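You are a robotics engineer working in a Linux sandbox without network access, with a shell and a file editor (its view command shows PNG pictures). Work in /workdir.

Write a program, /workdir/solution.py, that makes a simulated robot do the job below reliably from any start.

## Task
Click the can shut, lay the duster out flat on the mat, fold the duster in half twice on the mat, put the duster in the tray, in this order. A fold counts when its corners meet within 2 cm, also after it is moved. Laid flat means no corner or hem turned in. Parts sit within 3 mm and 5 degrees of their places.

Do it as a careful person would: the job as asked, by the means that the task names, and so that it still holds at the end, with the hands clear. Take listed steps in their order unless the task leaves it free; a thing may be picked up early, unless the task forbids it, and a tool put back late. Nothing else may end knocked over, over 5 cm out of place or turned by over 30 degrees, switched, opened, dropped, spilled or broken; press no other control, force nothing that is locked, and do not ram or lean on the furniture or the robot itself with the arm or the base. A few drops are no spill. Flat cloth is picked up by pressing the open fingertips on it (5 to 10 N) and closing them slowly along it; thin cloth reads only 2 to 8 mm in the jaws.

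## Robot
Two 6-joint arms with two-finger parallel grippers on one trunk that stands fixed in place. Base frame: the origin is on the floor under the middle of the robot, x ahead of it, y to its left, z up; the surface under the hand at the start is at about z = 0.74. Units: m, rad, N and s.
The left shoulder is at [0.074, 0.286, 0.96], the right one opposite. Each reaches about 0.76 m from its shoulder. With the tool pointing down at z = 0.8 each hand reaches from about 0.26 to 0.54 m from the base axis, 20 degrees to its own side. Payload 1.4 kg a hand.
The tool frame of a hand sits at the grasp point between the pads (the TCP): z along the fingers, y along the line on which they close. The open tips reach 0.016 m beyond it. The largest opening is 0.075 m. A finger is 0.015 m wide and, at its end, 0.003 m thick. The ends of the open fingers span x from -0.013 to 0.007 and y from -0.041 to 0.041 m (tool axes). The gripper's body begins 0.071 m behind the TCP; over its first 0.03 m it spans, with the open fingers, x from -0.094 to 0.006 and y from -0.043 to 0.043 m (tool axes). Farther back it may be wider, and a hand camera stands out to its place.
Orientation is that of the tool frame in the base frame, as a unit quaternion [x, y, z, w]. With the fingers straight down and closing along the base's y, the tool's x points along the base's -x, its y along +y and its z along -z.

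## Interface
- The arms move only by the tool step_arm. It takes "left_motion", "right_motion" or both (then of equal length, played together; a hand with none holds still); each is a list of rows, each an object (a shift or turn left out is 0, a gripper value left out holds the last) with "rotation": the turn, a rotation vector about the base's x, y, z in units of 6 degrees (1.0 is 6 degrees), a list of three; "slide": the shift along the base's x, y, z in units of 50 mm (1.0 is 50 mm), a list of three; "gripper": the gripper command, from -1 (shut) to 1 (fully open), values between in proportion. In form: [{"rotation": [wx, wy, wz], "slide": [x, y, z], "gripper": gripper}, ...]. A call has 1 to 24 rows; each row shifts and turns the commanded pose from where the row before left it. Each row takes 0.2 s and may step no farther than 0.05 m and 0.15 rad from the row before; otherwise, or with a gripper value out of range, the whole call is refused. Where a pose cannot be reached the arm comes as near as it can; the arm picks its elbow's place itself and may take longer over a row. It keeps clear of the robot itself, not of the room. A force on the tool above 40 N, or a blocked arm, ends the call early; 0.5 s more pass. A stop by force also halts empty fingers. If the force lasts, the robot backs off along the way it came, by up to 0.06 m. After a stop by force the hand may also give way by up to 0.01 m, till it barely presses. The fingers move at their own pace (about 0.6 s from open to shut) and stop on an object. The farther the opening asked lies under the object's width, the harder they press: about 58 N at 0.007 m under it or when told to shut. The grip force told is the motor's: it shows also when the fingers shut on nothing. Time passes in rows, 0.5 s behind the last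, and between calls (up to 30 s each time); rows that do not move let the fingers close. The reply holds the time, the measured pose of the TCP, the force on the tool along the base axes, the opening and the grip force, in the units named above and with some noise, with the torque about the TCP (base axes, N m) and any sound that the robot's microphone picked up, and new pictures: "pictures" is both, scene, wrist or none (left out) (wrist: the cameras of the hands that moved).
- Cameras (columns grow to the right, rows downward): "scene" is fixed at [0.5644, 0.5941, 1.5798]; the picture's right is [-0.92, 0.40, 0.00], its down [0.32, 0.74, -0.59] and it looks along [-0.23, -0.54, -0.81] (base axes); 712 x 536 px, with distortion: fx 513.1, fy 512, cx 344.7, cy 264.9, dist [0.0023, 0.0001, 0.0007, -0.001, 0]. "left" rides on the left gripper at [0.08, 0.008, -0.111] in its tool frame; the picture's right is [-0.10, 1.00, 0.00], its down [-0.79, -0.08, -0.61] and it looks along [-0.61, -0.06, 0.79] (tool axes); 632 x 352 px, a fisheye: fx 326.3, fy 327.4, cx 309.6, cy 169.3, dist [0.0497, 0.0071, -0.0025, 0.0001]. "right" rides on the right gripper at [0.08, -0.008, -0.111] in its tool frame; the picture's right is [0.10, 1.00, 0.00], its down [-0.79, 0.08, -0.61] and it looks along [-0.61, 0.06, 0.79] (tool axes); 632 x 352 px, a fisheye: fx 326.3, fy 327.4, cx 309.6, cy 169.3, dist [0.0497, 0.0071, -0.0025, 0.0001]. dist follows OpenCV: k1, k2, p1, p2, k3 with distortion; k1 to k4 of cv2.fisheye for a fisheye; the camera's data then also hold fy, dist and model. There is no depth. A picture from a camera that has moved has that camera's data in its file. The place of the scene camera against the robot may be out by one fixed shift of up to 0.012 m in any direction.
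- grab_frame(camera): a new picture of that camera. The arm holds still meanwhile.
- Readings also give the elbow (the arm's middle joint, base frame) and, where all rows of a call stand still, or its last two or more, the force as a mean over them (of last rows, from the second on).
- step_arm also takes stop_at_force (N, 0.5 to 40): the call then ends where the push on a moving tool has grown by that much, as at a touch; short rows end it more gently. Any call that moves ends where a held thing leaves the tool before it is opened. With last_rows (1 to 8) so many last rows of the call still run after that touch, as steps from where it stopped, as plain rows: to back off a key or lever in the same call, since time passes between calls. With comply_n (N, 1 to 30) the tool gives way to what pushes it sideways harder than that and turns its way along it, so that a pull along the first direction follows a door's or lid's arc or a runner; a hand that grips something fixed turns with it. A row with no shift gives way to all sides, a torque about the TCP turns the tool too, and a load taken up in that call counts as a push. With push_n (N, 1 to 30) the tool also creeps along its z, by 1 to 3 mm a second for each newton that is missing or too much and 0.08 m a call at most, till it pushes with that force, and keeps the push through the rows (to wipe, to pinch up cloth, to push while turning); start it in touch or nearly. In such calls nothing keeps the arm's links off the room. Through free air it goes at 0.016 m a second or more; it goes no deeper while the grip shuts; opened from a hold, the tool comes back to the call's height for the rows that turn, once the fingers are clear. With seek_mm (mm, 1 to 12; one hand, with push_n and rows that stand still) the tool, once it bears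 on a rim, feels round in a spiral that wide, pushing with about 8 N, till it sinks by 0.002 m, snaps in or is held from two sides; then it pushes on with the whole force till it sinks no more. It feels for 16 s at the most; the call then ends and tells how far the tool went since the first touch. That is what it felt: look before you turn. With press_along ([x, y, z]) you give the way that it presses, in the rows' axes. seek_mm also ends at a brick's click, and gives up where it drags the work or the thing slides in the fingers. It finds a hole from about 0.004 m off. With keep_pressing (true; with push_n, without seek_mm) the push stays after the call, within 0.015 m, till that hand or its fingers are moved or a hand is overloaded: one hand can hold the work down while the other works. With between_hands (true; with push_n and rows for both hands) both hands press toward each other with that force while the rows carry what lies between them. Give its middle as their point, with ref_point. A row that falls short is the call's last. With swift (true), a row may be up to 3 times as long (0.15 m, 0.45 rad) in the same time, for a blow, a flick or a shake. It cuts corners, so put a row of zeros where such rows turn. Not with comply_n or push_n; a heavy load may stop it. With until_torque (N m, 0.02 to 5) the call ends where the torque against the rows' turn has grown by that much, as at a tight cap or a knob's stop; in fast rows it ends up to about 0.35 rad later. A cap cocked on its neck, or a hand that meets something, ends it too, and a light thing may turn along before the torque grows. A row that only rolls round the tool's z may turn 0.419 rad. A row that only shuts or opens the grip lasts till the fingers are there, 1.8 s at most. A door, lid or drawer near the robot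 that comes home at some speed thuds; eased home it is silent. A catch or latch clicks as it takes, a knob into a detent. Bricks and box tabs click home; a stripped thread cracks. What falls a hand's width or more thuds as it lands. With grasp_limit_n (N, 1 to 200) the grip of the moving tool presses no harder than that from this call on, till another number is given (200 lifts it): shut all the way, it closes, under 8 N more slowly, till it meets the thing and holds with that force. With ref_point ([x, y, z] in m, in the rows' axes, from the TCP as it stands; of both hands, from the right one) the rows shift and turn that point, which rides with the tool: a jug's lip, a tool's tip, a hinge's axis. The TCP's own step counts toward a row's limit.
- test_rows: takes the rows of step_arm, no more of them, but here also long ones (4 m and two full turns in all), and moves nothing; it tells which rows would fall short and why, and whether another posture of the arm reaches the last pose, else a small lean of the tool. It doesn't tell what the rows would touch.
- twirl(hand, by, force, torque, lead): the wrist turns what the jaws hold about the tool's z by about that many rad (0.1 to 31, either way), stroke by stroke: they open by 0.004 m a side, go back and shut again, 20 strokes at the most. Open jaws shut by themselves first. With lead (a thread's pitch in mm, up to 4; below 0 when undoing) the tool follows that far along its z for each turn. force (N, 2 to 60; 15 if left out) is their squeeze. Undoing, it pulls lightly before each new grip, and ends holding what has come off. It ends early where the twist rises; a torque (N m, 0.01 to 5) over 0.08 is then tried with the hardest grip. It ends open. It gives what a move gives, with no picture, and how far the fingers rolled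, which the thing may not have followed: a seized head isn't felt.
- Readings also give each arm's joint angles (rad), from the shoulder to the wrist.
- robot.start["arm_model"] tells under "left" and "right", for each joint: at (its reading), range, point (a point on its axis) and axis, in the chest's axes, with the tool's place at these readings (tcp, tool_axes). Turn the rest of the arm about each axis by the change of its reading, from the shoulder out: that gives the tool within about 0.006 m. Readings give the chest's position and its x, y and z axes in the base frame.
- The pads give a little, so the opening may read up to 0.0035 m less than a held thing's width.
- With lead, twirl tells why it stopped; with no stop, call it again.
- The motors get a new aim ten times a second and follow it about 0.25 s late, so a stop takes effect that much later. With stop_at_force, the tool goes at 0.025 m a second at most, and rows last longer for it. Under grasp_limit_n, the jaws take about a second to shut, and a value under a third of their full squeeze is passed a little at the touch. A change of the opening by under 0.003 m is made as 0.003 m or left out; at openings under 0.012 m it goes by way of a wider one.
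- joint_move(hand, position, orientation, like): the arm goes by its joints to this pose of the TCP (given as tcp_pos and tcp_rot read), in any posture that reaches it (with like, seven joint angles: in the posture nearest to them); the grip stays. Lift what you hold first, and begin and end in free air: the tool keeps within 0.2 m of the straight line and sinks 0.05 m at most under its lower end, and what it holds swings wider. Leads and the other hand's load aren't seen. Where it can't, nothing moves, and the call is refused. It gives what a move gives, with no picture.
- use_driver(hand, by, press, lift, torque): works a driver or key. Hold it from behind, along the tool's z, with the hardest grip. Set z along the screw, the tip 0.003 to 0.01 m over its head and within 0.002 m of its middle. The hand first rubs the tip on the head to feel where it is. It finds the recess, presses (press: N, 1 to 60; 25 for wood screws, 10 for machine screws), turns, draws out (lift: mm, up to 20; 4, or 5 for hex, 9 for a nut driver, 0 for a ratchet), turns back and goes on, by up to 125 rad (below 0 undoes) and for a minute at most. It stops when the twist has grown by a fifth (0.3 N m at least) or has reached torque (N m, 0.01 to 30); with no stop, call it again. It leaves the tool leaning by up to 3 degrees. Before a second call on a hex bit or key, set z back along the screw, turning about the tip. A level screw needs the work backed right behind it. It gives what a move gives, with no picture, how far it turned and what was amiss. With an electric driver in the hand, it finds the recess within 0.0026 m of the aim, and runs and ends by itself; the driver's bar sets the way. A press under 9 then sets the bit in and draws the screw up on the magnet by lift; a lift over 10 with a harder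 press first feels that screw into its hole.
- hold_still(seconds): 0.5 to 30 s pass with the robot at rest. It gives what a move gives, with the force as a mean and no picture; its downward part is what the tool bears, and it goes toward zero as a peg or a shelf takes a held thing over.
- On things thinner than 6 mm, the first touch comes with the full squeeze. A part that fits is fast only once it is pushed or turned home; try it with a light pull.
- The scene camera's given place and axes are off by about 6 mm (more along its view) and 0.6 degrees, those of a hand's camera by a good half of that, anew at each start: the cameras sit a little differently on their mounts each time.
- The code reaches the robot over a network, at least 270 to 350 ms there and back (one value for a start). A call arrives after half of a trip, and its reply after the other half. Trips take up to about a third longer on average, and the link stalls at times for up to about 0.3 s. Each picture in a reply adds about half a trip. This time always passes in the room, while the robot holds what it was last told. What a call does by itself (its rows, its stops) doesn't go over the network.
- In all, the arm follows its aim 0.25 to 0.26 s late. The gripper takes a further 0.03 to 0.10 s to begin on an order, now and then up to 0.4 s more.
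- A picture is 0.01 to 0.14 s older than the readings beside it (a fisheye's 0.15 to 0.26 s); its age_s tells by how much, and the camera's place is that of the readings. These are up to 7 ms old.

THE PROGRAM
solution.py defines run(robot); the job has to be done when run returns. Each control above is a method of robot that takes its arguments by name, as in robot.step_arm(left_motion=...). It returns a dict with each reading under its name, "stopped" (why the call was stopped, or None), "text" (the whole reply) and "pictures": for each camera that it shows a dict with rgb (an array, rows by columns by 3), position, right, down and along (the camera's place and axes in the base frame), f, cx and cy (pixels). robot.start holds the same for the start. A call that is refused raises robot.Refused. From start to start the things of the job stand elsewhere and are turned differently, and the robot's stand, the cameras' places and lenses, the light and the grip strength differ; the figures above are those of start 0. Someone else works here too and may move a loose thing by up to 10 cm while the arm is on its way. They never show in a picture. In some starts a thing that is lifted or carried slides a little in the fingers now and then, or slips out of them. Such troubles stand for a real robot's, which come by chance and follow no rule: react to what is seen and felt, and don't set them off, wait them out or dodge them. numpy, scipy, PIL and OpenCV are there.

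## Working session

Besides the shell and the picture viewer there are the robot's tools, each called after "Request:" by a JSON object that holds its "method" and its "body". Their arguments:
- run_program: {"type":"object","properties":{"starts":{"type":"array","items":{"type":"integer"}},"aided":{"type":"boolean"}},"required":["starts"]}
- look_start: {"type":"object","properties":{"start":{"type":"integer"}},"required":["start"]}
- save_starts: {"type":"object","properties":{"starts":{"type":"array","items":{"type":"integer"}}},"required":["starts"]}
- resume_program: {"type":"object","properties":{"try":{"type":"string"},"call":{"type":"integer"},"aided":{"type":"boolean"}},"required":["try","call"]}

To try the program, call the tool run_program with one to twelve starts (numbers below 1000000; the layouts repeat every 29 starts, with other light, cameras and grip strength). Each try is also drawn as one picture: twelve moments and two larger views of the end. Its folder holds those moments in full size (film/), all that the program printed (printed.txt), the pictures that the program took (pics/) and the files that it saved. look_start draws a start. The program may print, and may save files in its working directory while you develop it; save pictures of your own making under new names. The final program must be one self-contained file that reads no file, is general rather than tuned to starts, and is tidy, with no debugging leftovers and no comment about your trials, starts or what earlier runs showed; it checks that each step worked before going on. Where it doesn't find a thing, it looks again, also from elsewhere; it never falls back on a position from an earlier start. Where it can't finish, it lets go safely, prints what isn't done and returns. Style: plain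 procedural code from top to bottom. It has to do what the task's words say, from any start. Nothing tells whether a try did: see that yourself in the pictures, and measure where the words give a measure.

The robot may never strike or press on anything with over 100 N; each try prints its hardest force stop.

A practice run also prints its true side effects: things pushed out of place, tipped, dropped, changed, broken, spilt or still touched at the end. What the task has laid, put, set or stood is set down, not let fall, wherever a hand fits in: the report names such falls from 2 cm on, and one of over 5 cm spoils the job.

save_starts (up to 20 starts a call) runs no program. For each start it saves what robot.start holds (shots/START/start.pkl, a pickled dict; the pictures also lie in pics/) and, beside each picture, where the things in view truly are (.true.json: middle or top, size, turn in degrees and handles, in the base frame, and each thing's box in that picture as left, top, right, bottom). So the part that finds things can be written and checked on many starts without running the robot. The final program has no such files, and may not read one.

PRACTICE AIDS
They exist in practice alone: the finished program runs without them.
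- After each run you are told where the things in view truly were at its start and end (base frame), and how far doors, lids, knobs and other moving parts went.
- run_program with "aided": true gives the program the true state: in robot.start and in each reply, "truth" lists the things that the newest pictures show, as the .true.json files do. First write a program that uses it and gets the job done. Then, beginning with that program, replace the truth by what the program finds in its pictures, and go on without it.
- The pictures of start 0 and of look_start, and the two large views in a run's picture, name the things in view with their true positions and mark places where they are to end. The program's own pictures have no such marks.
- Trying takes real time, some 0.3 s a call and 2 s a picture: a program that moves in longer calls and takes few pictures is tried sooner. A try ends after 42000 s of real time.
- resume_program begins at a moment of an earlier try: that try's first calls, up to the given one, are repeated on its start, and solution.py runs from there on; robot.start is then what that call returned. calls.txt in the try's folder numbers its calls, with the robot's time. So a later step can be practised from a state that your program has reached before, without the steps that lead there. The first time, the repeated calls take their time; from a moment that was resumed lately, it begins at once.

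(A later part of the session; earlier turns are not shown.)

```bash
cd /workdir/dev; ls; wc -l core.py things.py can.py tray.py see.py cloth.py fold.py main.py; cat fold.py
```

```text
b2.py
base.py
both.py
callat.sh
can.py
cloth.py
cloth_old.py
core.py
crop.py
dbg.py
e1.py
e10.py
e11.py
e12.py
e13.py
e14.py
e15.py
e16.py
e17.py
e18.py
e19.py
e2.py
e20.py
e21.py
e22.py
e23.py
e24.py
e25.py
e26.py
e27.py
e28.py
e29.py
e3.py
e30.py
e31.py
e32.py
e33.py
e34.py
e35.py
e36.py
e37.py
e38.py
e39.py
e4.py
e40.py
e41.py
e42.py
e43.py
e44.py
e45.py
e46.py
e47.py
e48.py
e49.py
e5.py
e50.py
e51.py
e52.py
e53.py
e54.py
e55.py
e56.py
e57.py
e6.py
e7.py
e8.py
e9.py
ed.py
ed1.py
ed2.py
ed3.py
ed4.py
f1.py
f2.py
first.py
fl.py
flats.py
fold.py
fold_mid.py
fold_old.py
fold_two.py
gs.py
hangs.py
held.py
high.py
hyst.py
hyst2.py
laid.py
last.py
m.sh
main.py
misses.py
mk.sh
msk.py
n.sh
off.py
old
ov.py
pick.py
pk.py
pp.py
queue.txt
rel.py
rl.py
see.py
sh.py
sheet.py
some.py
st.py
t1.py
t10.py
t11.py
t12.py
t13.py
t14.py
t2.py
t3.py
t4.py
t5.py
t6.py
t7.py
t8.py
t9.py
things.py
tops.py
tray.py
typ.py
und.py
v.py
v074
v080
v083
v090
v100
v107
v116
vis0.py
wf.py
wv.py
ww.py
x.py
  629 core.py
  110 things.py
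  143 can.py
   67 tray.py
  146 see.py
  436 cloth.py
  202 fold.py
   65 main.py
 1798 total


# ---------------------------------------------------------------- folding

def hem_ends(view, ends, yaw):
    """A hem's two corners, found near where they are expected, and the place on the hem midway between them."""
    middle = np.mean(ends, axis=0)
    parts = duster_borders(view, middle, 0.19)
    found = [outermost(parts, heading(tip - middle - HEM / 2 * direction(yaw)), tip, 0.035) for tip in ends]
    print(" ends", [c and (round(c["angle"]), round(c["blunt"] * 1000)) for c in found]) #dbg
    ends = np.array([corner["tip"] if corner else tip for corner, tip in zip(found, ends)])
    middle = ends.mean(0)
    hem = outermost(parts, yaw + 180, middle, 0.02)
    return ends, middle + ((hem["point"] - middle) @ direction(yaw) if hem else 0) * direction(yaw)


def take_side(hand, near, far):
    """Pinch a side hem midway between its corners; if they then lie unequally far from the fingers, smooth it and pinch anew."""
    along, ends, back = unit(far - near), (near, far), 0.003
    yaw = heading(along) - 90 * SIDE[hand]
    for attempt, (inside, width) in enumerate(((0.006, 0.046), (0.008, 0.046), (0.006, 0.048), (0.014, 0.056))):
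        spot = np.mean(ends, axis=0)
        view = hover(hand, spot + 0.03 * direction(yaw), posed(hand, above(spot, 0.12), yaw)[1], 0.13)
        ends, spot = hem_ends(view, ends, yaw)
        t = side_truth(view, hand, "side", spot, yaw) #dbg
        spot = spot + inside * direction(yaw) - back * along
        R = posed(hand, above(spot, 0), yaw)[1]
        travel({hand: (above(spot, 0.04), R)}, 0.08, {hand: width})
        if pinch(hand, spot, R, width):
            shift([hand], 0.01 * UP, rest=2, pictures="wrist")
            drawn, _ = hem_ends(hand_view(hand), ends + width / 2 * np.array([along, -along]), yaw)
            surplus = 2 * (pose(hand)[0][:2] - drawn.mean(0)) @ along
            u = side_truth(views(False)[hand], hand, "drawn", pose(hand)[0][:2], yaw); print(" middle %s got %.0f surplus %.0f:%.0f" % (hand[0], (S["pinched"] - t) @ along * 1000, surplus * 1000, 2000 * (pose(hand)[0][:2] - u) @ along)) #dbg
            if abs(surplus + 0.004) < 0.011 + 0.003 * attempt:
                return True
            back = 0.003 + np.clip(surplus / 8, -0.004, 0.004)
            move({hand: (above(aim(hand)[0], 0.008), R)}, 0.012)
            press([hand], 0, 5, **PRESS)
            grip([hand], width * np.array([0.2, 0.4, 0.6, 0.8, 1, 1, 1]), **PRESS)
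    return False


def check_corner(hand, corner, inward, level):
    """Look closely at a folded corner; gives its tip and how far apart its layers end."""
    spot = corner + 0.03 * direction(inward)
    view = hover(hand, spot, posed(hand, above(spot, 0.08), inward)[1], 0.075)
    keep_view(view, hand, sys._getframe(1).f_code.co_name, *layer_gap(view, corner, inward, level), inward, level) #dbg
    return layer_gap(view, corner, inward, level)


def corners_meet(four):
    """Whether the duster's own four corners meet on the mat; one that is rolled back gets two strokes and a second look."""
    inward = heading(four[2]["tip"] - four[0]["tip"])
    corner, gap = check_corner("right", four[0]["tip"], inward, 0.007)
    if gap > S["meet"]:
        park(["right"])
        for back in (0.05, 0.012):
            iron("left", corner + back * direction(inward), inward + 180)
        park(["left"])
        gap = check_corner("right", corner, inward, 0.007)[1]
    return gap < S["meet"]


def fold_once(four):
    """Lift the duster by the middles of its side hems till its halves hang together, and draw them flat onto the mat."""
    if not (take_side("right", four[0]["tip"], four[1]["tip"]) and take_side("left", four[3]["tip"], four[2]["tip"])):
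        return False
    span = min(length((pose("left")[0] - pose("right")[0])[:2]), HEM - 0.016) - 0.003
    start = np.array([max(0.305, S["mat"][0] - 0.145), S["mat"][1]])
    sweep(between_hands(), 0, span, [(0.0, 0.06), (0.0, 0.2)], 90)
    sweep(start, 0, span, [(-0.05, 0.2)], 90)
    sweep(start, 0, span, [(-0.045, 0.165), (0.015, 0.115), (0.095, 0.045), (0.15, 0.012)], 90)
    release(HANDS)
    S["folded"] = True
    pairs("released") #dbg
    four, _ = four_corners(find_duster()[0])
    return bool(four) and max(check_corner(hand, four[k]["tip"], -45 * SIDE[hand], 0.003)[1] for hand, k in (("left", 3), ("right", 0))) < S["meet"]


def find_strip():
    """The right and left ends of the duster's hems, if it lies folded once on the mat."""
    border, _ = find_duster()
    four, sides = four_corners(border)
    print("strip? %.3f" % area_of(border), sides, four and [(round(c["angle"]), round(c["blunt"] * 1000)) for c in four]); pairs(" truly") #dbg
    if 0.43 < area_of(border) < 0.54 and sides[::2].min() > 0.26 and np.abs(sides[1::2] - HEM / 2 + 0.008).max() < 0.025 and beyond_mat(border) < 0.01:
        return four[0]["tip"], four[3]["tip"]
    return None


def strip_ends(view, spot, yaw):
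    """How far the strip's right and left ends lie from a place on it; nan for one that is not seen."""
    points = np.vstack([np.zeros((0, 2))] + [border[sure] for border, sure in duster_borders(view, spot, 0.19)]) - spot
    reach = points[np.abs(points @ direction(yaw)) < 0.015] @ direction(yaw + 90)
    return np.array([np.median(end) if len(end) else np.nan for end in (-reach[reach < -0.08], reach[reach > 0.08])])


def take_middle(hand, right, left):
    """Draw both layers up into a ridge across the strip's middle. The fingers close on it off the mat, or the lower layer would slip out."""
    along, yaw = unit(left - right), heading(left - right) - 90
    spot = (right + left) / 2 + 0.058 * direction(yaw)
    for attempt, force in enumerate((12, 16, 20, 20)):
        R, push = posed(hand, above(spot, 0), yaw)[1], dict(PRESS, push_n=force)
        ends = np.nan_to_num(strip_ends(hover(hand, spot, R, 0.13, OPEN), spot, yaw), nan=HEM / 2)
        spot = spot + (ends[1] - ends[0]) / 2 * along
        c0 = true_corners()[S["roles"]]; spot = spot + V.get("aside", 0) * along * (attempt == 0) #dbg
        travel({hand: (above(spot, 0.04), R)}, 0.08)
        if not (lower(hand, above(spot, 0.009), R) and press([hand], OPEN, 6, **push)):
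            continue
        got = (pose(hand)[0] - c0[[0, 3]].mean(0))[:2] @ along #dbg
        grip([hand], np.linspace(OPEN, 0.038, 9)[1:], **push)
        move({hand: (above(aim(hand)[0], 0.006), aim(hand)[1])}, 0.012, rest=2)
        shut([hand], 6)
        drawn = strip_ends(picture_of(hand), pose(hand)[0][:2], yaw)
        print(" ridge got %.0f o%.1f in %.0f surplus %.0f" % (got * 1000, opening(hand) * 1000, (ends - drawn).sum() * 1000, (drawn[1] - drawn[0]) * 1000), ((true_corners()[S["roles"]] - c0)[:, 1] * 1000).round().astype(int)); film(hand, "ridge") #dbg
        if holding([hand]) and (ends - drawn).sum() > 0.042 and abs(drawn[1] - drawn[0] - 0.003) < 0.012 + 0.003 * attempt:
            return True
        press([hand], 0, 5, **PRESS)
        grip([hand], np.minimum(0.008 * np.arange(1, 10), 0.06), **PRESS)
    return False


def fold_again():
    """Lift the strip by its middle till its halves hang together, and draw them flat onto the mat with the hand leaning ahead."""
    hand, way, strip = "left", direction(90), find_strip()
    mark("once") #dbg
    if strip is None or not take_middle(hand, *strip):
        return False
    start = np.array([pose(hand)[0][0], S["mat"][1]])
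    stops = ((-0.11, 0.18, 15), (-0.105, 0.15, 15), (-0.05, 0.1, 25), (0.02, 0.04, 50), (0.075, 0.012, 50))
    follow(hand, [(above(aim(hand)[0], 0.18), aim(hand)[1])])
    pairs("hang") #dbg
    follow(hand, [(above(start + ahead * way, level), tilted(tool(0), way, -tilt)) for ahead, level, tilt in stops])
    release([hand])
    return True


def square_corners(border, face=0.0):
    """An outline's corners if it is that of the duster folded twice, else None."""
    print("square? %.3f" % area_of(border), np.array(cv2.minAreaRect(border.astype(np.float32))[1]) if len(border) else [0]); pairs(" truly") #dbg
    if 0.21 < area_of(border) < 0.3 and all(0.13 < side < 0.18 for side in cv2.minAreaRect(border.astype(np.float32))[1]):
        return four_corners(border, face)[0]
    return None


def scoop(hand, spot, yaw, step, width, push):
    """One finger pins the layers down; the other slides along the mat and pushes their edges up into a ridge against it."""
    way = direction(yaw - 90)
    middle = spot + (width / 2 - 0.006) * way
    upright = posed(hand, above(middle, 0), yaw, most=40)[1]

    def astride(gap):
        return tilted(upright, way, np.degrees(step / max(gap + 0.003, 0.025)) + 1.1)

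    travel({hand: (above(middle - 0.006 * way, 0.046), astride(width))}, 0.06, {hand: width})
    if not (lower(hand, above(middle, 0.011), astride(width)) and press([hand], width, 7, **push)):
        return False
    film(hand, "r%.1f" % np.degrees(pose(hand)[1][2, 1])); trace = ["slid %.0f" % (length(middle - pose(hand)[0][:2]) * 1000)] #dbg
    middle = pose(hand)[0][:2]
    S["pinched"] = middle + (width / 2 - 0.006) * way
    for gap in np.linspace(width, 0, 6)[1:]:
        ahead = middle + (width - max(gap, 0.006)) / 2 * way - pose(hand)[0][:2]
        goal = aim(hand)[0] + np.r_[ahead, 0], astride(gap) @ pose(hand)[1].T @ aim(hand)[1]
        if not play({hand: line(hand, aim(hand), goal, rows=2)}, {hand: [gap + width / 10, gap]}, **push):
            grip([hand], [opening(hand)] * 4, **push)
            trace.append("STOP") #dbg
        trace.append("%.1f/%.0f/%.0f" % (np.degrees(abs(pose(hand)[1][2, 1]) - abs(astride(gap)[2, 1])), (middle + (width - opening(hand)) / 2 * way - pose(hand)[0][:2]) @ way * 1000, S["reply"][hand + "_wrist_force"][2])) #dbg
    shut([hand], 1)
    print(" scoop", *trace, "o %.1f" % (opening(hand) * 1000)); film(hand, "o%.1f" % (opening(hand) * 1000)) #dbg
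    return holding([hand])


def stow(four, attempt):
    """Take the folded duster by its closed corner, where all layers pull alike, and draw it over the rim into the tray."""
    hand, width = "left", (0.047, 0.052, 0.047)[attempt]
    S["tray"] = search_tray() or S["tray"]
    face, spot = heading(four[2]["tip"] - four[0]["tip"]), four[2]["point"]
    view = hover(hand, spot + 0.02 * direction(face - 90), posed(hand, above(spot, 0), face - 90, most=40)[1], 0.08)
    corner = outermost(duster_borders(view, spot, 0.1, 0.005), face, spot, 0.04)
    if corner is None or not scoop(hand, corner["point"], face - 90, 0.0024, width, dict(PRESS, push_n=9.5)):
        return False
    pairs("scooped") #dbg
    if opening(hand) < (0.0028, 0.0024, 0.0015)[attempt]:
        release([hand], 0.04)
        return False
    carry(hand, pose(hand)[0][:2], direction(face), face - 90, [(0.0, 0.03), (0.01, 0.045)])
    middle, face = S["tray"][0], wrap(S["tray"][1], 90) + 50
    carry(hand, middle, direction(face), face - 90, [(-0.15, 0.07), (-0.06, 0.09), (0.01, 0.09)])
    pairs("rim") #dbg
    if not holding([hand]):
        return False
    carry(hand, middle, direction(face), face - 90, [(0.04, 0.03), (0.058, 0.01)])
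    release([hand], 0.04)
    return True


def lies_in_tray():
    """Whether the duster lies in the tray as a small square whose corners meet."""
    set_down()
    middle, turn = S["tray"]
    four = square_corners(duster_border(overlook("left", middle, 0.2), middle, 0.19, 0.01)[0], turn)
    return (four is not None and length((four[0]["tip"] + four[2]["tip"]) / 2 - middle) < 0.035
            and check_corner("left", four[0]["tip"], heading(four[2]["tip"] - four[0]["tip"]), 0.012)[1] < S["meet"])
```

```bash
cd /workdir/dev; cat cloth.py
```

```text
# ---------------------------------------------------------------- holding the duster

PRESS = {"push_n": 7, "press_along": [0, 0, -1]}
AWKWARD = 3.5
SPAN = 0.25
HANG = 0.345


def obstacles(hand):
    """Posts on the can, the tray and the other hand."""
    other = OTHER[hand]
    return np.vstack([ring(S["can"], 0.03, 0.045), tray_posts(*S["tray"]), hand_points(*pose(other), opening(other))])


def facing(hand, xy, yaw, lean=0, width=0.04):
    """The cheapest way to stand on a point with the fingers facing about along yaw: its cost and the hand's turn."""
    p, posts, best = above(xy, 0.0), obstacles(hand), (np.inf, None)
    for off in (0, 15, -15, 30, -30, 45, -45):
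        if abs(off) / 30 < best[0]:
            R = posed(hand, p, yaw + off, lean)[1]
            cost = (abs(off) / 30 + 4 * (1 + R[2, 2]) + 30 * max(0, 0.2 - margin(hand, p, R))
                    + 300 * max(0, 0.015 - clearance(hand_points(p, R, width), posts)))
            best = min(best, (cost, R), key=lambda choice: choice[0])
    return best


def tilted(R, way, degrees):
    """The hand's turn with its side toward this way raised."""
    return rot(np.radians(degrees) * np.r_[way[1], -way[0], 0]) @ R


def pinch(hand, xy, R, width=0.04, level=0.008):
    """Press the open fingertips down, close them slowly and lift a little."""
    if not lower(hand, above(xy, level), R, widths={hand: width}):
        return False
    press([hand], width, 5, **PRESS)
    z, roll = height(hand), np.degrees(pose(hand)[1][2, 1]); off = (pose(hand)[0][:2] - xy) @ R[:2, :2] * 1000 #dbg
    shut([hand], 6, **PRESS)
    S["pinched"] = pose(hand)[0][:2]
    move({hand: (above(aim(hand)[0], 0.02), R)}, 0.012, rest=1)
    print(" pinch %s %s w %.0f roll %.1f/%.1f lean %.0f off %.0f %.0f z %.1f up %.0f o %.1f" % (hand, sys._getframe(1).f_code.co_name, width * 1000, np.degrees(R[2, 1]), roll, np.degrees(np.arcsin(-R[2, 0])), *off, z * 1000, height(hand) * 1000, opening(hand) * 1000)) #dbg
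    return holding([hand]) and opening(hand) > 0.0012


def take_corner(hand, corner, bite):
    """Pinch a corner this far in from its tip, after a close look at it; a miss is followed by another kind of bite."""
    for deeper, width, tilt in ((0, 0.058, 0), (0.003, 0.045, 0), (0.004, 0.06, 2), (0.006, 0.06, -2)):
        cost, R = facing(hand, corner["point"], corner["inward"], width=width)
        if cost > AWKWARD:
            continue
        parts = duster_borders(hover(hand, corner["point"], R, 0.07, width), corner["point"], 0.1)
        corner = outermost(parts, corner["inward"] + 180, corner["point"], 0.04)
        if corner is None:
            return False
        if pinch(hand, corner["point"] + (bite + deeper) * direction(corner["inward"]), tilted(R, R[:, 1], tilt), width):
            return True
    return False


def take_tip(hand, tip, inward):
    """Creep up on a tip that stands out of the heap till the fingers catch its very end."""
    outward = -direction(inward)
    for distance in (0.14, 0.06):
        cost, R = facing(hand, tip + 0.01 * outward, inward, 20)
        if cost > AWKWARD:
            return False
        border, sure = duster_border(hover(hand, tip, R, distance), tip, 0.12, 0.012)
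        near = border[sure & (np.linalg.norm(border - tip, axis=1) < 0.3 * distance)]
        if not len(near):
            return False
        tip = near[np.argmax(near @ outward)]
    ahead = unit(-R[:2, 0])
    if not lower(hand, above(tip - 0.014 * ahead, 0.004), R):
        return False
    for k in range(9):
        if shut([hand]) and opening(hand) > 0.0014:
            print(" crept", k, opening(hand)) #dbg
            return True
        grip([hand], [0.04])
        settle({hand: (above(tip + (0.005 * k - 0.009) * ahead, 0.004), R)}, 0, 1)
    return False


def take_patch(hand, xy, level):
    """Pinch up whatever lies on top at a point."""
    cost, R = facing(hand, xy, heading(xy - shoulder(hand)[:2]))
    travel({hand: (above(xy, 0.08), R)}, 0.1, {hand: 0.04})
    return cost < AWKWARD and pinch(hand, xy, R, level=level)


def side_by_side(middle, face, span, level, toe=35):
    """Poses for both hands, level and turned toward each other."""
    return {hand: reaching(hand, above(middle + side * span / 2 * direction(face + 90), level), tool(face - side * toe))
            for hand, side in SIDE.items()}


def sweep(start, face, span, stops, toe=35, **options):
    """Carry both hands side by side through stops: each a way ahead of the start and a height. True if both still hold."""
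    paths, last = {hand: [] for hand in HANDS}, {hand: aim(hand) for hand in HANDS}
    for ahead, level in stops:
        goals = side_by_side(start + ahead * direction(face), face, span, level, toe)
        rows = max(len(line(hand, last[hand], goals[hand], 0.025)) for hand in HANDS)
        for hand in HANDS:
            paths[hand] += line(hand, last[hand], goals[hand], rows=rows)
        last = goals
    play({hand: path + [None] * 2 for hand, path in paths.items()}, **options)
    return holding(HANDS)


def follow(hand, stops):
    """Take one hand gently through these poses."""
    path, last = [], aim(hand)
    for stop in stops:
        goal = reaching(hand, *stop)
        path, last = path + line(hand, last, goal, 0.018), goal
    return play({hand: path + [None] * 2})


def carry(hand, start, way, yaw, stops):
    """Take one hand through stops: each a way from the start and a height."""
    return follow(hand, [posed(hand, above(start + ahead * way, level), yaw) for ahead, level in stops])


def release(hands, width=0.016):
    grip(hands, [width] * 3)
    move({hand: reaching(hand, aim(hand)[0] - 0.06 * aim(hand)[1][:, 2], aim(hand)[1]) for hand in hands}, 0.015)


def stand(goals, width):
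    """Bring the hands just over these poses, ready to press down."""
    travel({hand: (p + 0.035 * UP, R) for hand, (p, R) in goals.items()}, 0.08, {hand: width for hand in goals})
    return settle({hand: (p + 0.025 * UP, R) for hand, (p, R) in goals.items()}, 0.004, loose=0.012)


def iron(hand, hem, outward):
    """Smooth the duster toward a place on its hem: one finger pins it down and the other strokes outward as the hand opens."""
    way, gaps = direction(outward), np.linspace(0, 0.072, 9)[1:]
    pin = above(hem - 0.066 * way, 0.003)
    yaw = heading(pin - shoulder(hand))
    if stand({hand: (pin, tilted(posed(hand, pin, yaw + wrap(outward + 90 - yaw, 180), most=40)[1], way, 3.5))}, 0) and press([hand], 0, 9, **PRESS):
        p, R = aim(hand)
        play({hand: [(p + np.r_[gap / 2 * way, 0.025 * gap], R) for gap in gaps] + [None]}, {hand: gaps}, **PRESS)
    move({hand: (above(pose(hand)[0], 0.06), aim(hand)[1])}, 0.02)


def spread(corners):
    """Undo the pinch at corners: stand astride the ridge that it left and open the fingers."""
    spots = {hand: c["point"] + 0.03 * direction(c["inward"]) for hand, c in corners.items()}
    turns = {hand: facing(hand, spots[hand], wrap(c["inward"], 180), width=0.05) for hand, c in corners.items()}
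    goals = {hand: (above(spots[hand], 0.003), R) for hand, (cost, R) in turns.items() if cost < AWKWARD}
    if goals:
        if stand(goals, 0.02):
            press(goals, 0.02, 9, **PRESS)
            grip(goals, [0.03, 0.04] + [0.05] * 4, **PRESS)
        shift(goals, 0.08 * UP, 0.02)


def set_down():
    """Lower what the hands still hold of the duster, let go of it and draw the hands back."""
    hands = [hand for hand in HANDS if holding([hand])]
    if hands:
        move({hand: reaching(hand, above(aim(hand)[0], 0.015), aim(hand)[1]) for hand in hands}, 0.025, rest=1)
        release(hands)
    park()


# ---------------------------------------------------------------- laying the duster flat

def near_edge():
    return max(S["mat"][0] - S["mat"][3] + 0.02, 0.245)


def between_hands():
    return (aim("left")[0] + aim("right")[0])[:2] / 2


def find_duster(level=0.003):
    """With the hands out of the way, the duster's outline from the scene picture, or else from a hand's camera."""
    set_down()
    centre, view = S["mat"][:2], look()
    can, score = find_disc(view, LID, S["can"], 0.15, 0.045)
    S["can"] = can if score > 0.35 else S["can"]
    border, sure = duster_border(view, centre + [0.02, 0], 0.48, level)
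    for hand, spot in (("right", (0.05, -0.22)), ("left", (0, 0)), ("right", (0, -0.4)), ("left", (0, 0.3))):
        if area_of(border) > 0.06 and sure.mean() > 0.5:
            break
        seen = duster_border(overlook(hand, centre + spot), centre + spot, 0.3, level)
        border, sure = max((border, sure), seen, key=lambda found: area_of(found[0]))
        park([hand])
    return border, sure


def take_two(four):
    """Take the two near corners of a duster that lies mostly open."""
    face = heading(four[3]["tip"] - four[0]["tip"]) - 90
    return abs(wrap(face)) < 40 and all(take_corner(hand, dict(corner, inward=face - 45 * SIDE[hand]), 0.004)
                                        for hand, corner in (("right", four[0]), ("left", four[3])))


def take_one(border, sure, attempt):
    """Take the top layer of a folded duster, else a corner that lies clear, a tip of the heap or its middle; gives the hand."""
    middle = border.mean(0)
    in_tray = length(middle - S["tray"][0]) < 0.08
    if S.pop("folded", False) or in_tray:
        hand, tip = "left" if in_tray else "right", border[np.argmax(border @ direction(-135))]
        return hand if any(take_patch(hand, tip + inside * direction(45), 0.02) for inside in (0.045, 0.07, 0.1)) else None
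    corners = [(facing(hand, c["tip"], c["inward"])[0] + SIDE[hand] - 10 * min(c["hems"]), hand, c)
               for c in corners_of(border, sure) if c["clean"] and area_of(border) > 0.55 for hand in HANDS]
    for _, hand, corner in sorted(corners, key=lambda choice: choice[0])[:2]:
        if take_corner(hand, corner, 0.008):
            return hand
        park()
    hand = min(HANDS, key=lambda hand: length(middle - shoulder(hand)[:2]) + (0.12, 0.12, -0.02)[attempt % 3] * SIDE[hand])
    seen = duster_border(overlook(hand, middle, 0.2), middle, 0.19, 0.015)[0] if area_of(border) < 0.33 else border
    if area_of(seen) < 0.06:
        return None
    middle = (seen.min(0) + seen.max(0)) / 2
    for turn in np.roll([-135, 180, -90, 135], -attempt)[:3]:
        tip = seen[np.argmax(seen @ direction(turn * -SIDE[hand]))]
        if take_tip(hand, tip, heading(middle - tip)):
            return hand
    return hand if take_patch(hand, middle, 0.03) else None


def trail(hand, start, way, yaw, stops):
    """Let the duster hang from one hand, then draw it onto the mat so that its lowest point, a corner, trails behind."""
    if height(hand) < 0.2:
        move({hand: reaching(hand, above(aim(hand)[0], 0.13), aim(hand)[1])}, 0.03)
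        move({hand: posed(hand, above(aim(hand)[0], 0.2), heading(aim(hand)[0] - shoulder(hand)), 10, 60)}, 0.03)
    move({hand: posed(hand, above((start + aim(hand)[0][:2]) / 2, 0.42), yaw, 30, 70)}, 0.03)
    move({hand: posed(hand, above(start, 0.43), yaw, 30, 70)}, 0.03, rest=4)
    report(" hang") #dbg
    for along, level in stops:
        move({hand: posed(hand, above(start + along * direction(way), level), yaw, 20, 70)}, 0.025)
    return holding([hand])


def regrip(hand):
    """Lay the duster down away from the robot and take the corner that trails with the right hand."""
    start = np.array([0.3, min(S["mat"][1] - 0.05, 0.11)])
    trail(hand, start, 0, heading(start + [0.15, 0] - shoulder(hand)[:2]), [(0.0, 0.39), (0.08, 0.31), (0.25, 0.13), (0.3, 0.04)])
    tail = outermost([find_duster()], 180)
    print(" regrip", tail and (tail["tip"], round(tail["angle"]), tail["hems"])) #dbg
    return tail is not None and (take_tip("right", tail["point"], tail["inward"]) or take_corner("right", tail, 0.004))


def take_hem(least):
    """Trail the duster from the right hand and, if it is long enough, take a hem near the trailing corner with the left."""
    start = np.array([S["mat"][0] / 2 + 0.19, min(S["mat"][1] + 0.13, 0.265)])
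    if not trail("right", start, -100, 70, [(0.0, 0.39), (0.1, 0.32), (0.31, 0.13)]):
        return False
    spot, held = start - [0, 0.01], pose("right")[0][:2]
    parts = duster_borders(hover("left", spot, posed("left", above(spot, 0.1), -80)[1], 0.17), spot, 0.19)
    tail = outermost(parts, 80)
    print(" tail", tail and (tail["tip"], round(tail["angle"]), tail["hems"], round(length(tail["point"] - held), 3))) #dbg
    if tail is None or length(tail["point"] - held) < least:
        return False
    side = 0 if tail["hems"][1] < 0.05 < tail["hems"][0] else 1
    border = np.vstack([border for border, _ in parts])
    spot = border[np.argmin(np.linalg.norm(border - tail["point"] - 0.06 * tail["ways"][side], axis=1))]
    inward = direction(heading(spot - tail["point"]) + (90, -90)[side])
    cost, R = facing("left", spot, heading(held - spot))
    if cost > AWKWARD:
        return False
    travel({"left": (above(spot + 0.012 * inward, 0.04), R)}, 0.06, {"left": 0.04})
    return any(pinch("left", spot + bite * inward, tilted(R, R[:, 1] * (R[:2, 1] @ inward), tilt))
               for bite, tilt in ((0.008, 3), (0.024, 0), (0.012, 5)))


def take_neighbour():
    """Hang the duster between a corner and the far hem, lay the corner that hangs lowest on the mat and take it instead of the hem."""
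    start = np.array([near_edge(), S["mat"][1]])
    sweep(start, 0, 0.26, [(0.06, 0.2)], 60)
    sweep(start, 0, 0.3, [(0.0, 0.27)], 60)
    if not sweep(start, 0, 0.3, [(0.0, 0.24), (0.1, 0.17), (0.27, 0.05)], 50):
        return False
    move({"left": reaching("left", aim("left")[0] - 0.03 * UP, aim("left")[1])}, 0.015, rest=1)
    grip(["left"], [0.02, 0.04, 0.04])
    spot, held = start + [0.07, 0], pose("right")[0][:2]
    corner = outermost(duster_borders(hover("left", spot, posed("left", above(spot, 0.1), -30)[1], 0.16), spot, 0.19), 170)
    print(" next", corner and (corner["tip"], round(corner["angle"]), corner["hems"], round(length(corner["tip"] - held), 3))); report(" wedge") #dbg
    return corner is not None and length(corner["point"] - held) > 0.17 and take_corner("left", corner, 0.008)


def open_out(hand):
    """From any hold on the duster, work on till the hands hold two neighbouring corners."""
    for least in (0.27, 0.27, 0.26, 0.2):
        if hand == "right" and take_hem(least):
            return take_neighbour()
        park([OTHER[hand]])
        if not (holding([hand]) and regrip(hand)):
            return False
        hand = "right"
    return False


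def leave_corners(right, left):
    """Let go of the duster and, if it lies open, undo the pinch at these two of its four corners."""
    border, _ = find_duster()
    if area_of(border) > 0.8:
        four, _ = four_corners(border)
        spread({"right": four[right], "left": four[left]})


def lay_out(span):
    """Let the duster hang from two corners far out, then draw it flat onto the mat toward the robot."""
    start = np.array([max(S["mat"][0] - S["mat"][3] + 0.032, 0.262), S["mat"][1] + 0.005])
    far = next((ahead for ahead in np.arange(0.38, 0.28, -0.01)
                if min(margin(hand, *goal) for hand, goal in side_by_side(start + [ahead, 0], 0, span, 0.3).items()) > 0.15), 0.28)
    sweep(between_hands(), 0, span - 0.025, [(0.03, 0.15)])
    if sweep(start, 0, span - 0.01, [(far - 0.27, 0.32)]):
        sweep(start, 0, span, [(far, 0.3), (far - 0.01, 0.25), (far - 0.15, 0.17), (0.13, 0.095)])
        sweep(start, 0, span + 0.018, [(0.06, 0.04), (0.0, 0.012)])
    leave_corners(0, 3)


def turn_over(span):
    """Let the duster hang from two corners and draw it flat away from the robot, so that its other face is up."""
    start = np.array([0.27, S["mat"][1]])
    if sweep(between_hands(), 0, span, [(0.06, 0.15), (0.08, HANG)]):
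        sweep(start, 0, span, [(0.0, HANG)])
        sweep(start, 0, span, [(0.0, 0.26), (0.08, 0.18)])
        sweep(start, 0, span + 0.018, [(0.23, 0.08), (0.3, 0.035), (0.34, 0.012)], 60)
    leave_corners(1, 2)


def best_side(four, sides, stuck):
    """The side to hang the duster from, counted from the near one: it has true corners, and the duster is short across it."""
    faults = [abs(sides[k] - HEM + 0.007) + 0.5 * (sides[k - 1] + sides[k - 3])
              + sum(0.0003 * min(abs(c["angle"] - 90), 40) for c in (four[k - 1], four[k])) for k in range(4)]
    print(" faults", (np.array(faults) - 0.29) * 1000) #dbg
    return int(np.argmin(np.add(faults, [0.2 if stuck else -0.02, 0.008, 1, 0])))


def steer(four, by, diagonal):
    """Press on the corners of a diagonal and steer the duster to the mat's middle, turning it by this angle and pulling it taut."""
    right, left = four[diagonal]["point"], four[diagonal + 2]["point"]
    middle, goal = (right + left) / 2, np.array([max(S["mat"][0] - 0.03, 0.394), S["mat"][1]])
    radius, paths = length(left - right) / 2 - 0.045, {hand: [] for hand in HANDS}
    for t in np.linspace(0, 1, 5 + 4 * int(abs(by) / 25)):
        for hand, side in SIDE.items():
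            spot = middle + t * (goal - middle) + side * radius * direction(heading(left - right) + t * by)
            paths[hand].append(reaching(hand, above(spot, 0.0), tool((t - 0.5) * by - 15 * side)))
    going = stand({hand: paths[hand][0] for hand in HANDS}, 0) and press(HANDS, 0, 10, **PRESS)
    for k in range(1, len(paths["left"]), 4):
        going = going and play({hand: [(np.r_[p[:2], aim(hand)[0][2]], R) for p, R in paths[hand][k:k + 4]] for hand in HANDS}, **PRESS)
    ends = {hand: goal + side * (radius + 0.012) * direction(heading(left - right) + by) for hand, side in SIDE.items()}
    for _ in range(2):
        lag = {hand: np.clip(ends[hand] - pose(hand)[0][:2], -0.02, 0.02) for hand in HANDS}
        going = going and move({hand: (aim(hand)[0] + np.r_[lag[hand], 0], aim(hand)[1]) for hand in HANDS}, 0.006, rest=1, **PRESS)
    move({hand: (np.r_[pose(hand)[0][:2], aim(hand)[0][2]], aim(hand)[1]) for hand in HANDS}, 0.02)
    shift(HANDS, 0.08 * UP, 0.02)


def turned_in(border):
    """The corners that an open duster lacks, by number: where its outline ends there, and which way the tip should point."""
    (middle, _, turn), ears = cv2.minAreaRect(border.astype(np.float32)), {}
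    for k, corner in enumerate(four_corners(border)[0]):
        outward = wrap(turn, 90) - 135 + 90 * k
        reach = ((border - middle) @ direction(outward)).max()
        if corner["blunt"] > 0.008 or corner["angle"] > 110 or reach < 0.184:
            ears[k] = middle + reach * direction(outward), outward
    return ears


def diagonals(four):
    return [four[k + 2]["point"] - four[k]["point"] for k in (0, 1)]


def lies_flat(border, least):
    """Whether an outline is that of the whole duster, with no corner or hem turned in."""
    four, sides = four_corners(border)
    if four: print("flat? %.3f" % area_of(border), sides, np.array([*map(length, diagonals(four))]), [(round(c["angle"]), round(c["blunt"] * 1000)) for c in four], "%.3f" % beyond_mat(border)); report(" truly t=%.0f" % S["reply"]["time"]) #dbg
    return (area_of(border) > least and sides.min() > 0.26 and min(map(length, diagonals(four))) > 0.385
            and (area_of(border) > least + 0.025 or not turned_in(border)))


def well_placed(border, over):
    """Whether an outline lies square on the mat, give or take this much, where both hands can take its near corners."""
    right, _, _, left = (corner["point"] for corner in four_corners(border)[0])
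    return beyond_mat(border) < over and min(right[0], left[0]) > 0.232 and abs(heading(left - right) - 90) < 25


def smooth(turned):
    """If the duster lies open, pull it taut along its diagonals and stroke out corners that are turned in. Gives its outline."""
    (border, sure), diagonal, strokes = find_duster(), None, [0] * 4
    for turn in range(4):
        if area_of(border) < (0.8, 0.82, 0.87, 0.9)[turn] or (lies_flat(border, 0.945 - 0.005 * turn) and well_placed(border, 0.004)):
            break
        four, _ = four_corners(border)
        stroking = turn % 2 != turned or area_of(border) > 0.94
        ears = {k: ear for k, ear in turned_in(border).items() if stroking and strokes[k] < 2}
        print(" side", "".join("e%d" % k for k in ears) or "s") #dbg
        for k, (end, outward) in ears.items():
            iron(HANDS[k < 2], end + (0.012, 0.026)[strokes[k]] * direction(outward), outward)
            park([HANDS[k < 2]])
            strokes[k] += 1
        if not ears:
            diagonal = int(np.argmin([*map(length, diagonals(four))])) if diagonal is None else 1 - diagonal
            steer(four, 90 - heading(sum(diagonals(four))), diagonal)
        border, sure = find_duster()
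    return border, sure


def lay_flat():
    """Work the duster open till it lies flat on the mat within both hands' reach; gives its corners, or None."""
    passes, before, near_misses, tucked_under = 0, 0.0, 0, False
    for attempt in range(12):
        if S["reply"]["time"] > LIMIT: return None #dbg
        (border, sure), tucked_under = smooth(tucked_under), False
        if not len(border):
            continue
        (four, sides), area = four_corners(border), area_of(border)
        if lies_flat(border, max(0.895, 0.925 - 0.01 * near_misses)) and well_placed(border, 0.012):
            return four
        near_misses += area > 0.895
        if area > min(0.56 + 0.07 * passes, 0.8) and sides.max() > 0.25:
            side = best_side(four, sides, area < before + 0.3 * (0.95 - before))
            by = wrap(90 - heading(four[side - 1]["tip"] - four[side]["tip"]))
            tucked_under = area > 0.895 and bool({1, 2} & {(k - side) % 4 for k in turned_in(border)})
            print(" side", "NRFL"[side] + "O" * tucked_under, round(by)) #dbg
            if abs(by) > 30 or min(four[0]["point"][0], four[3]["point"][0]) < 0.232:
                steer(four, np.clip(by, -100, 100), int(by < -20))
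                four, sides = four_corners(find_duster()[0])
                report(" turned") #dbg
            passes, before = passes + 1, 0.0 if side else area
            if 0.18 < sides[0] < 0.33 and take_two(four):
                (turn_over if tucked_under else lay_out)(np.clip(sides[0], 0.245, 0.265))
        else:
            passes, before = 0, 0.0
            hand = take_one(border, sure, attempt)
            if hand and open_out(hand):
                lay_out(0.258)
    return None
```

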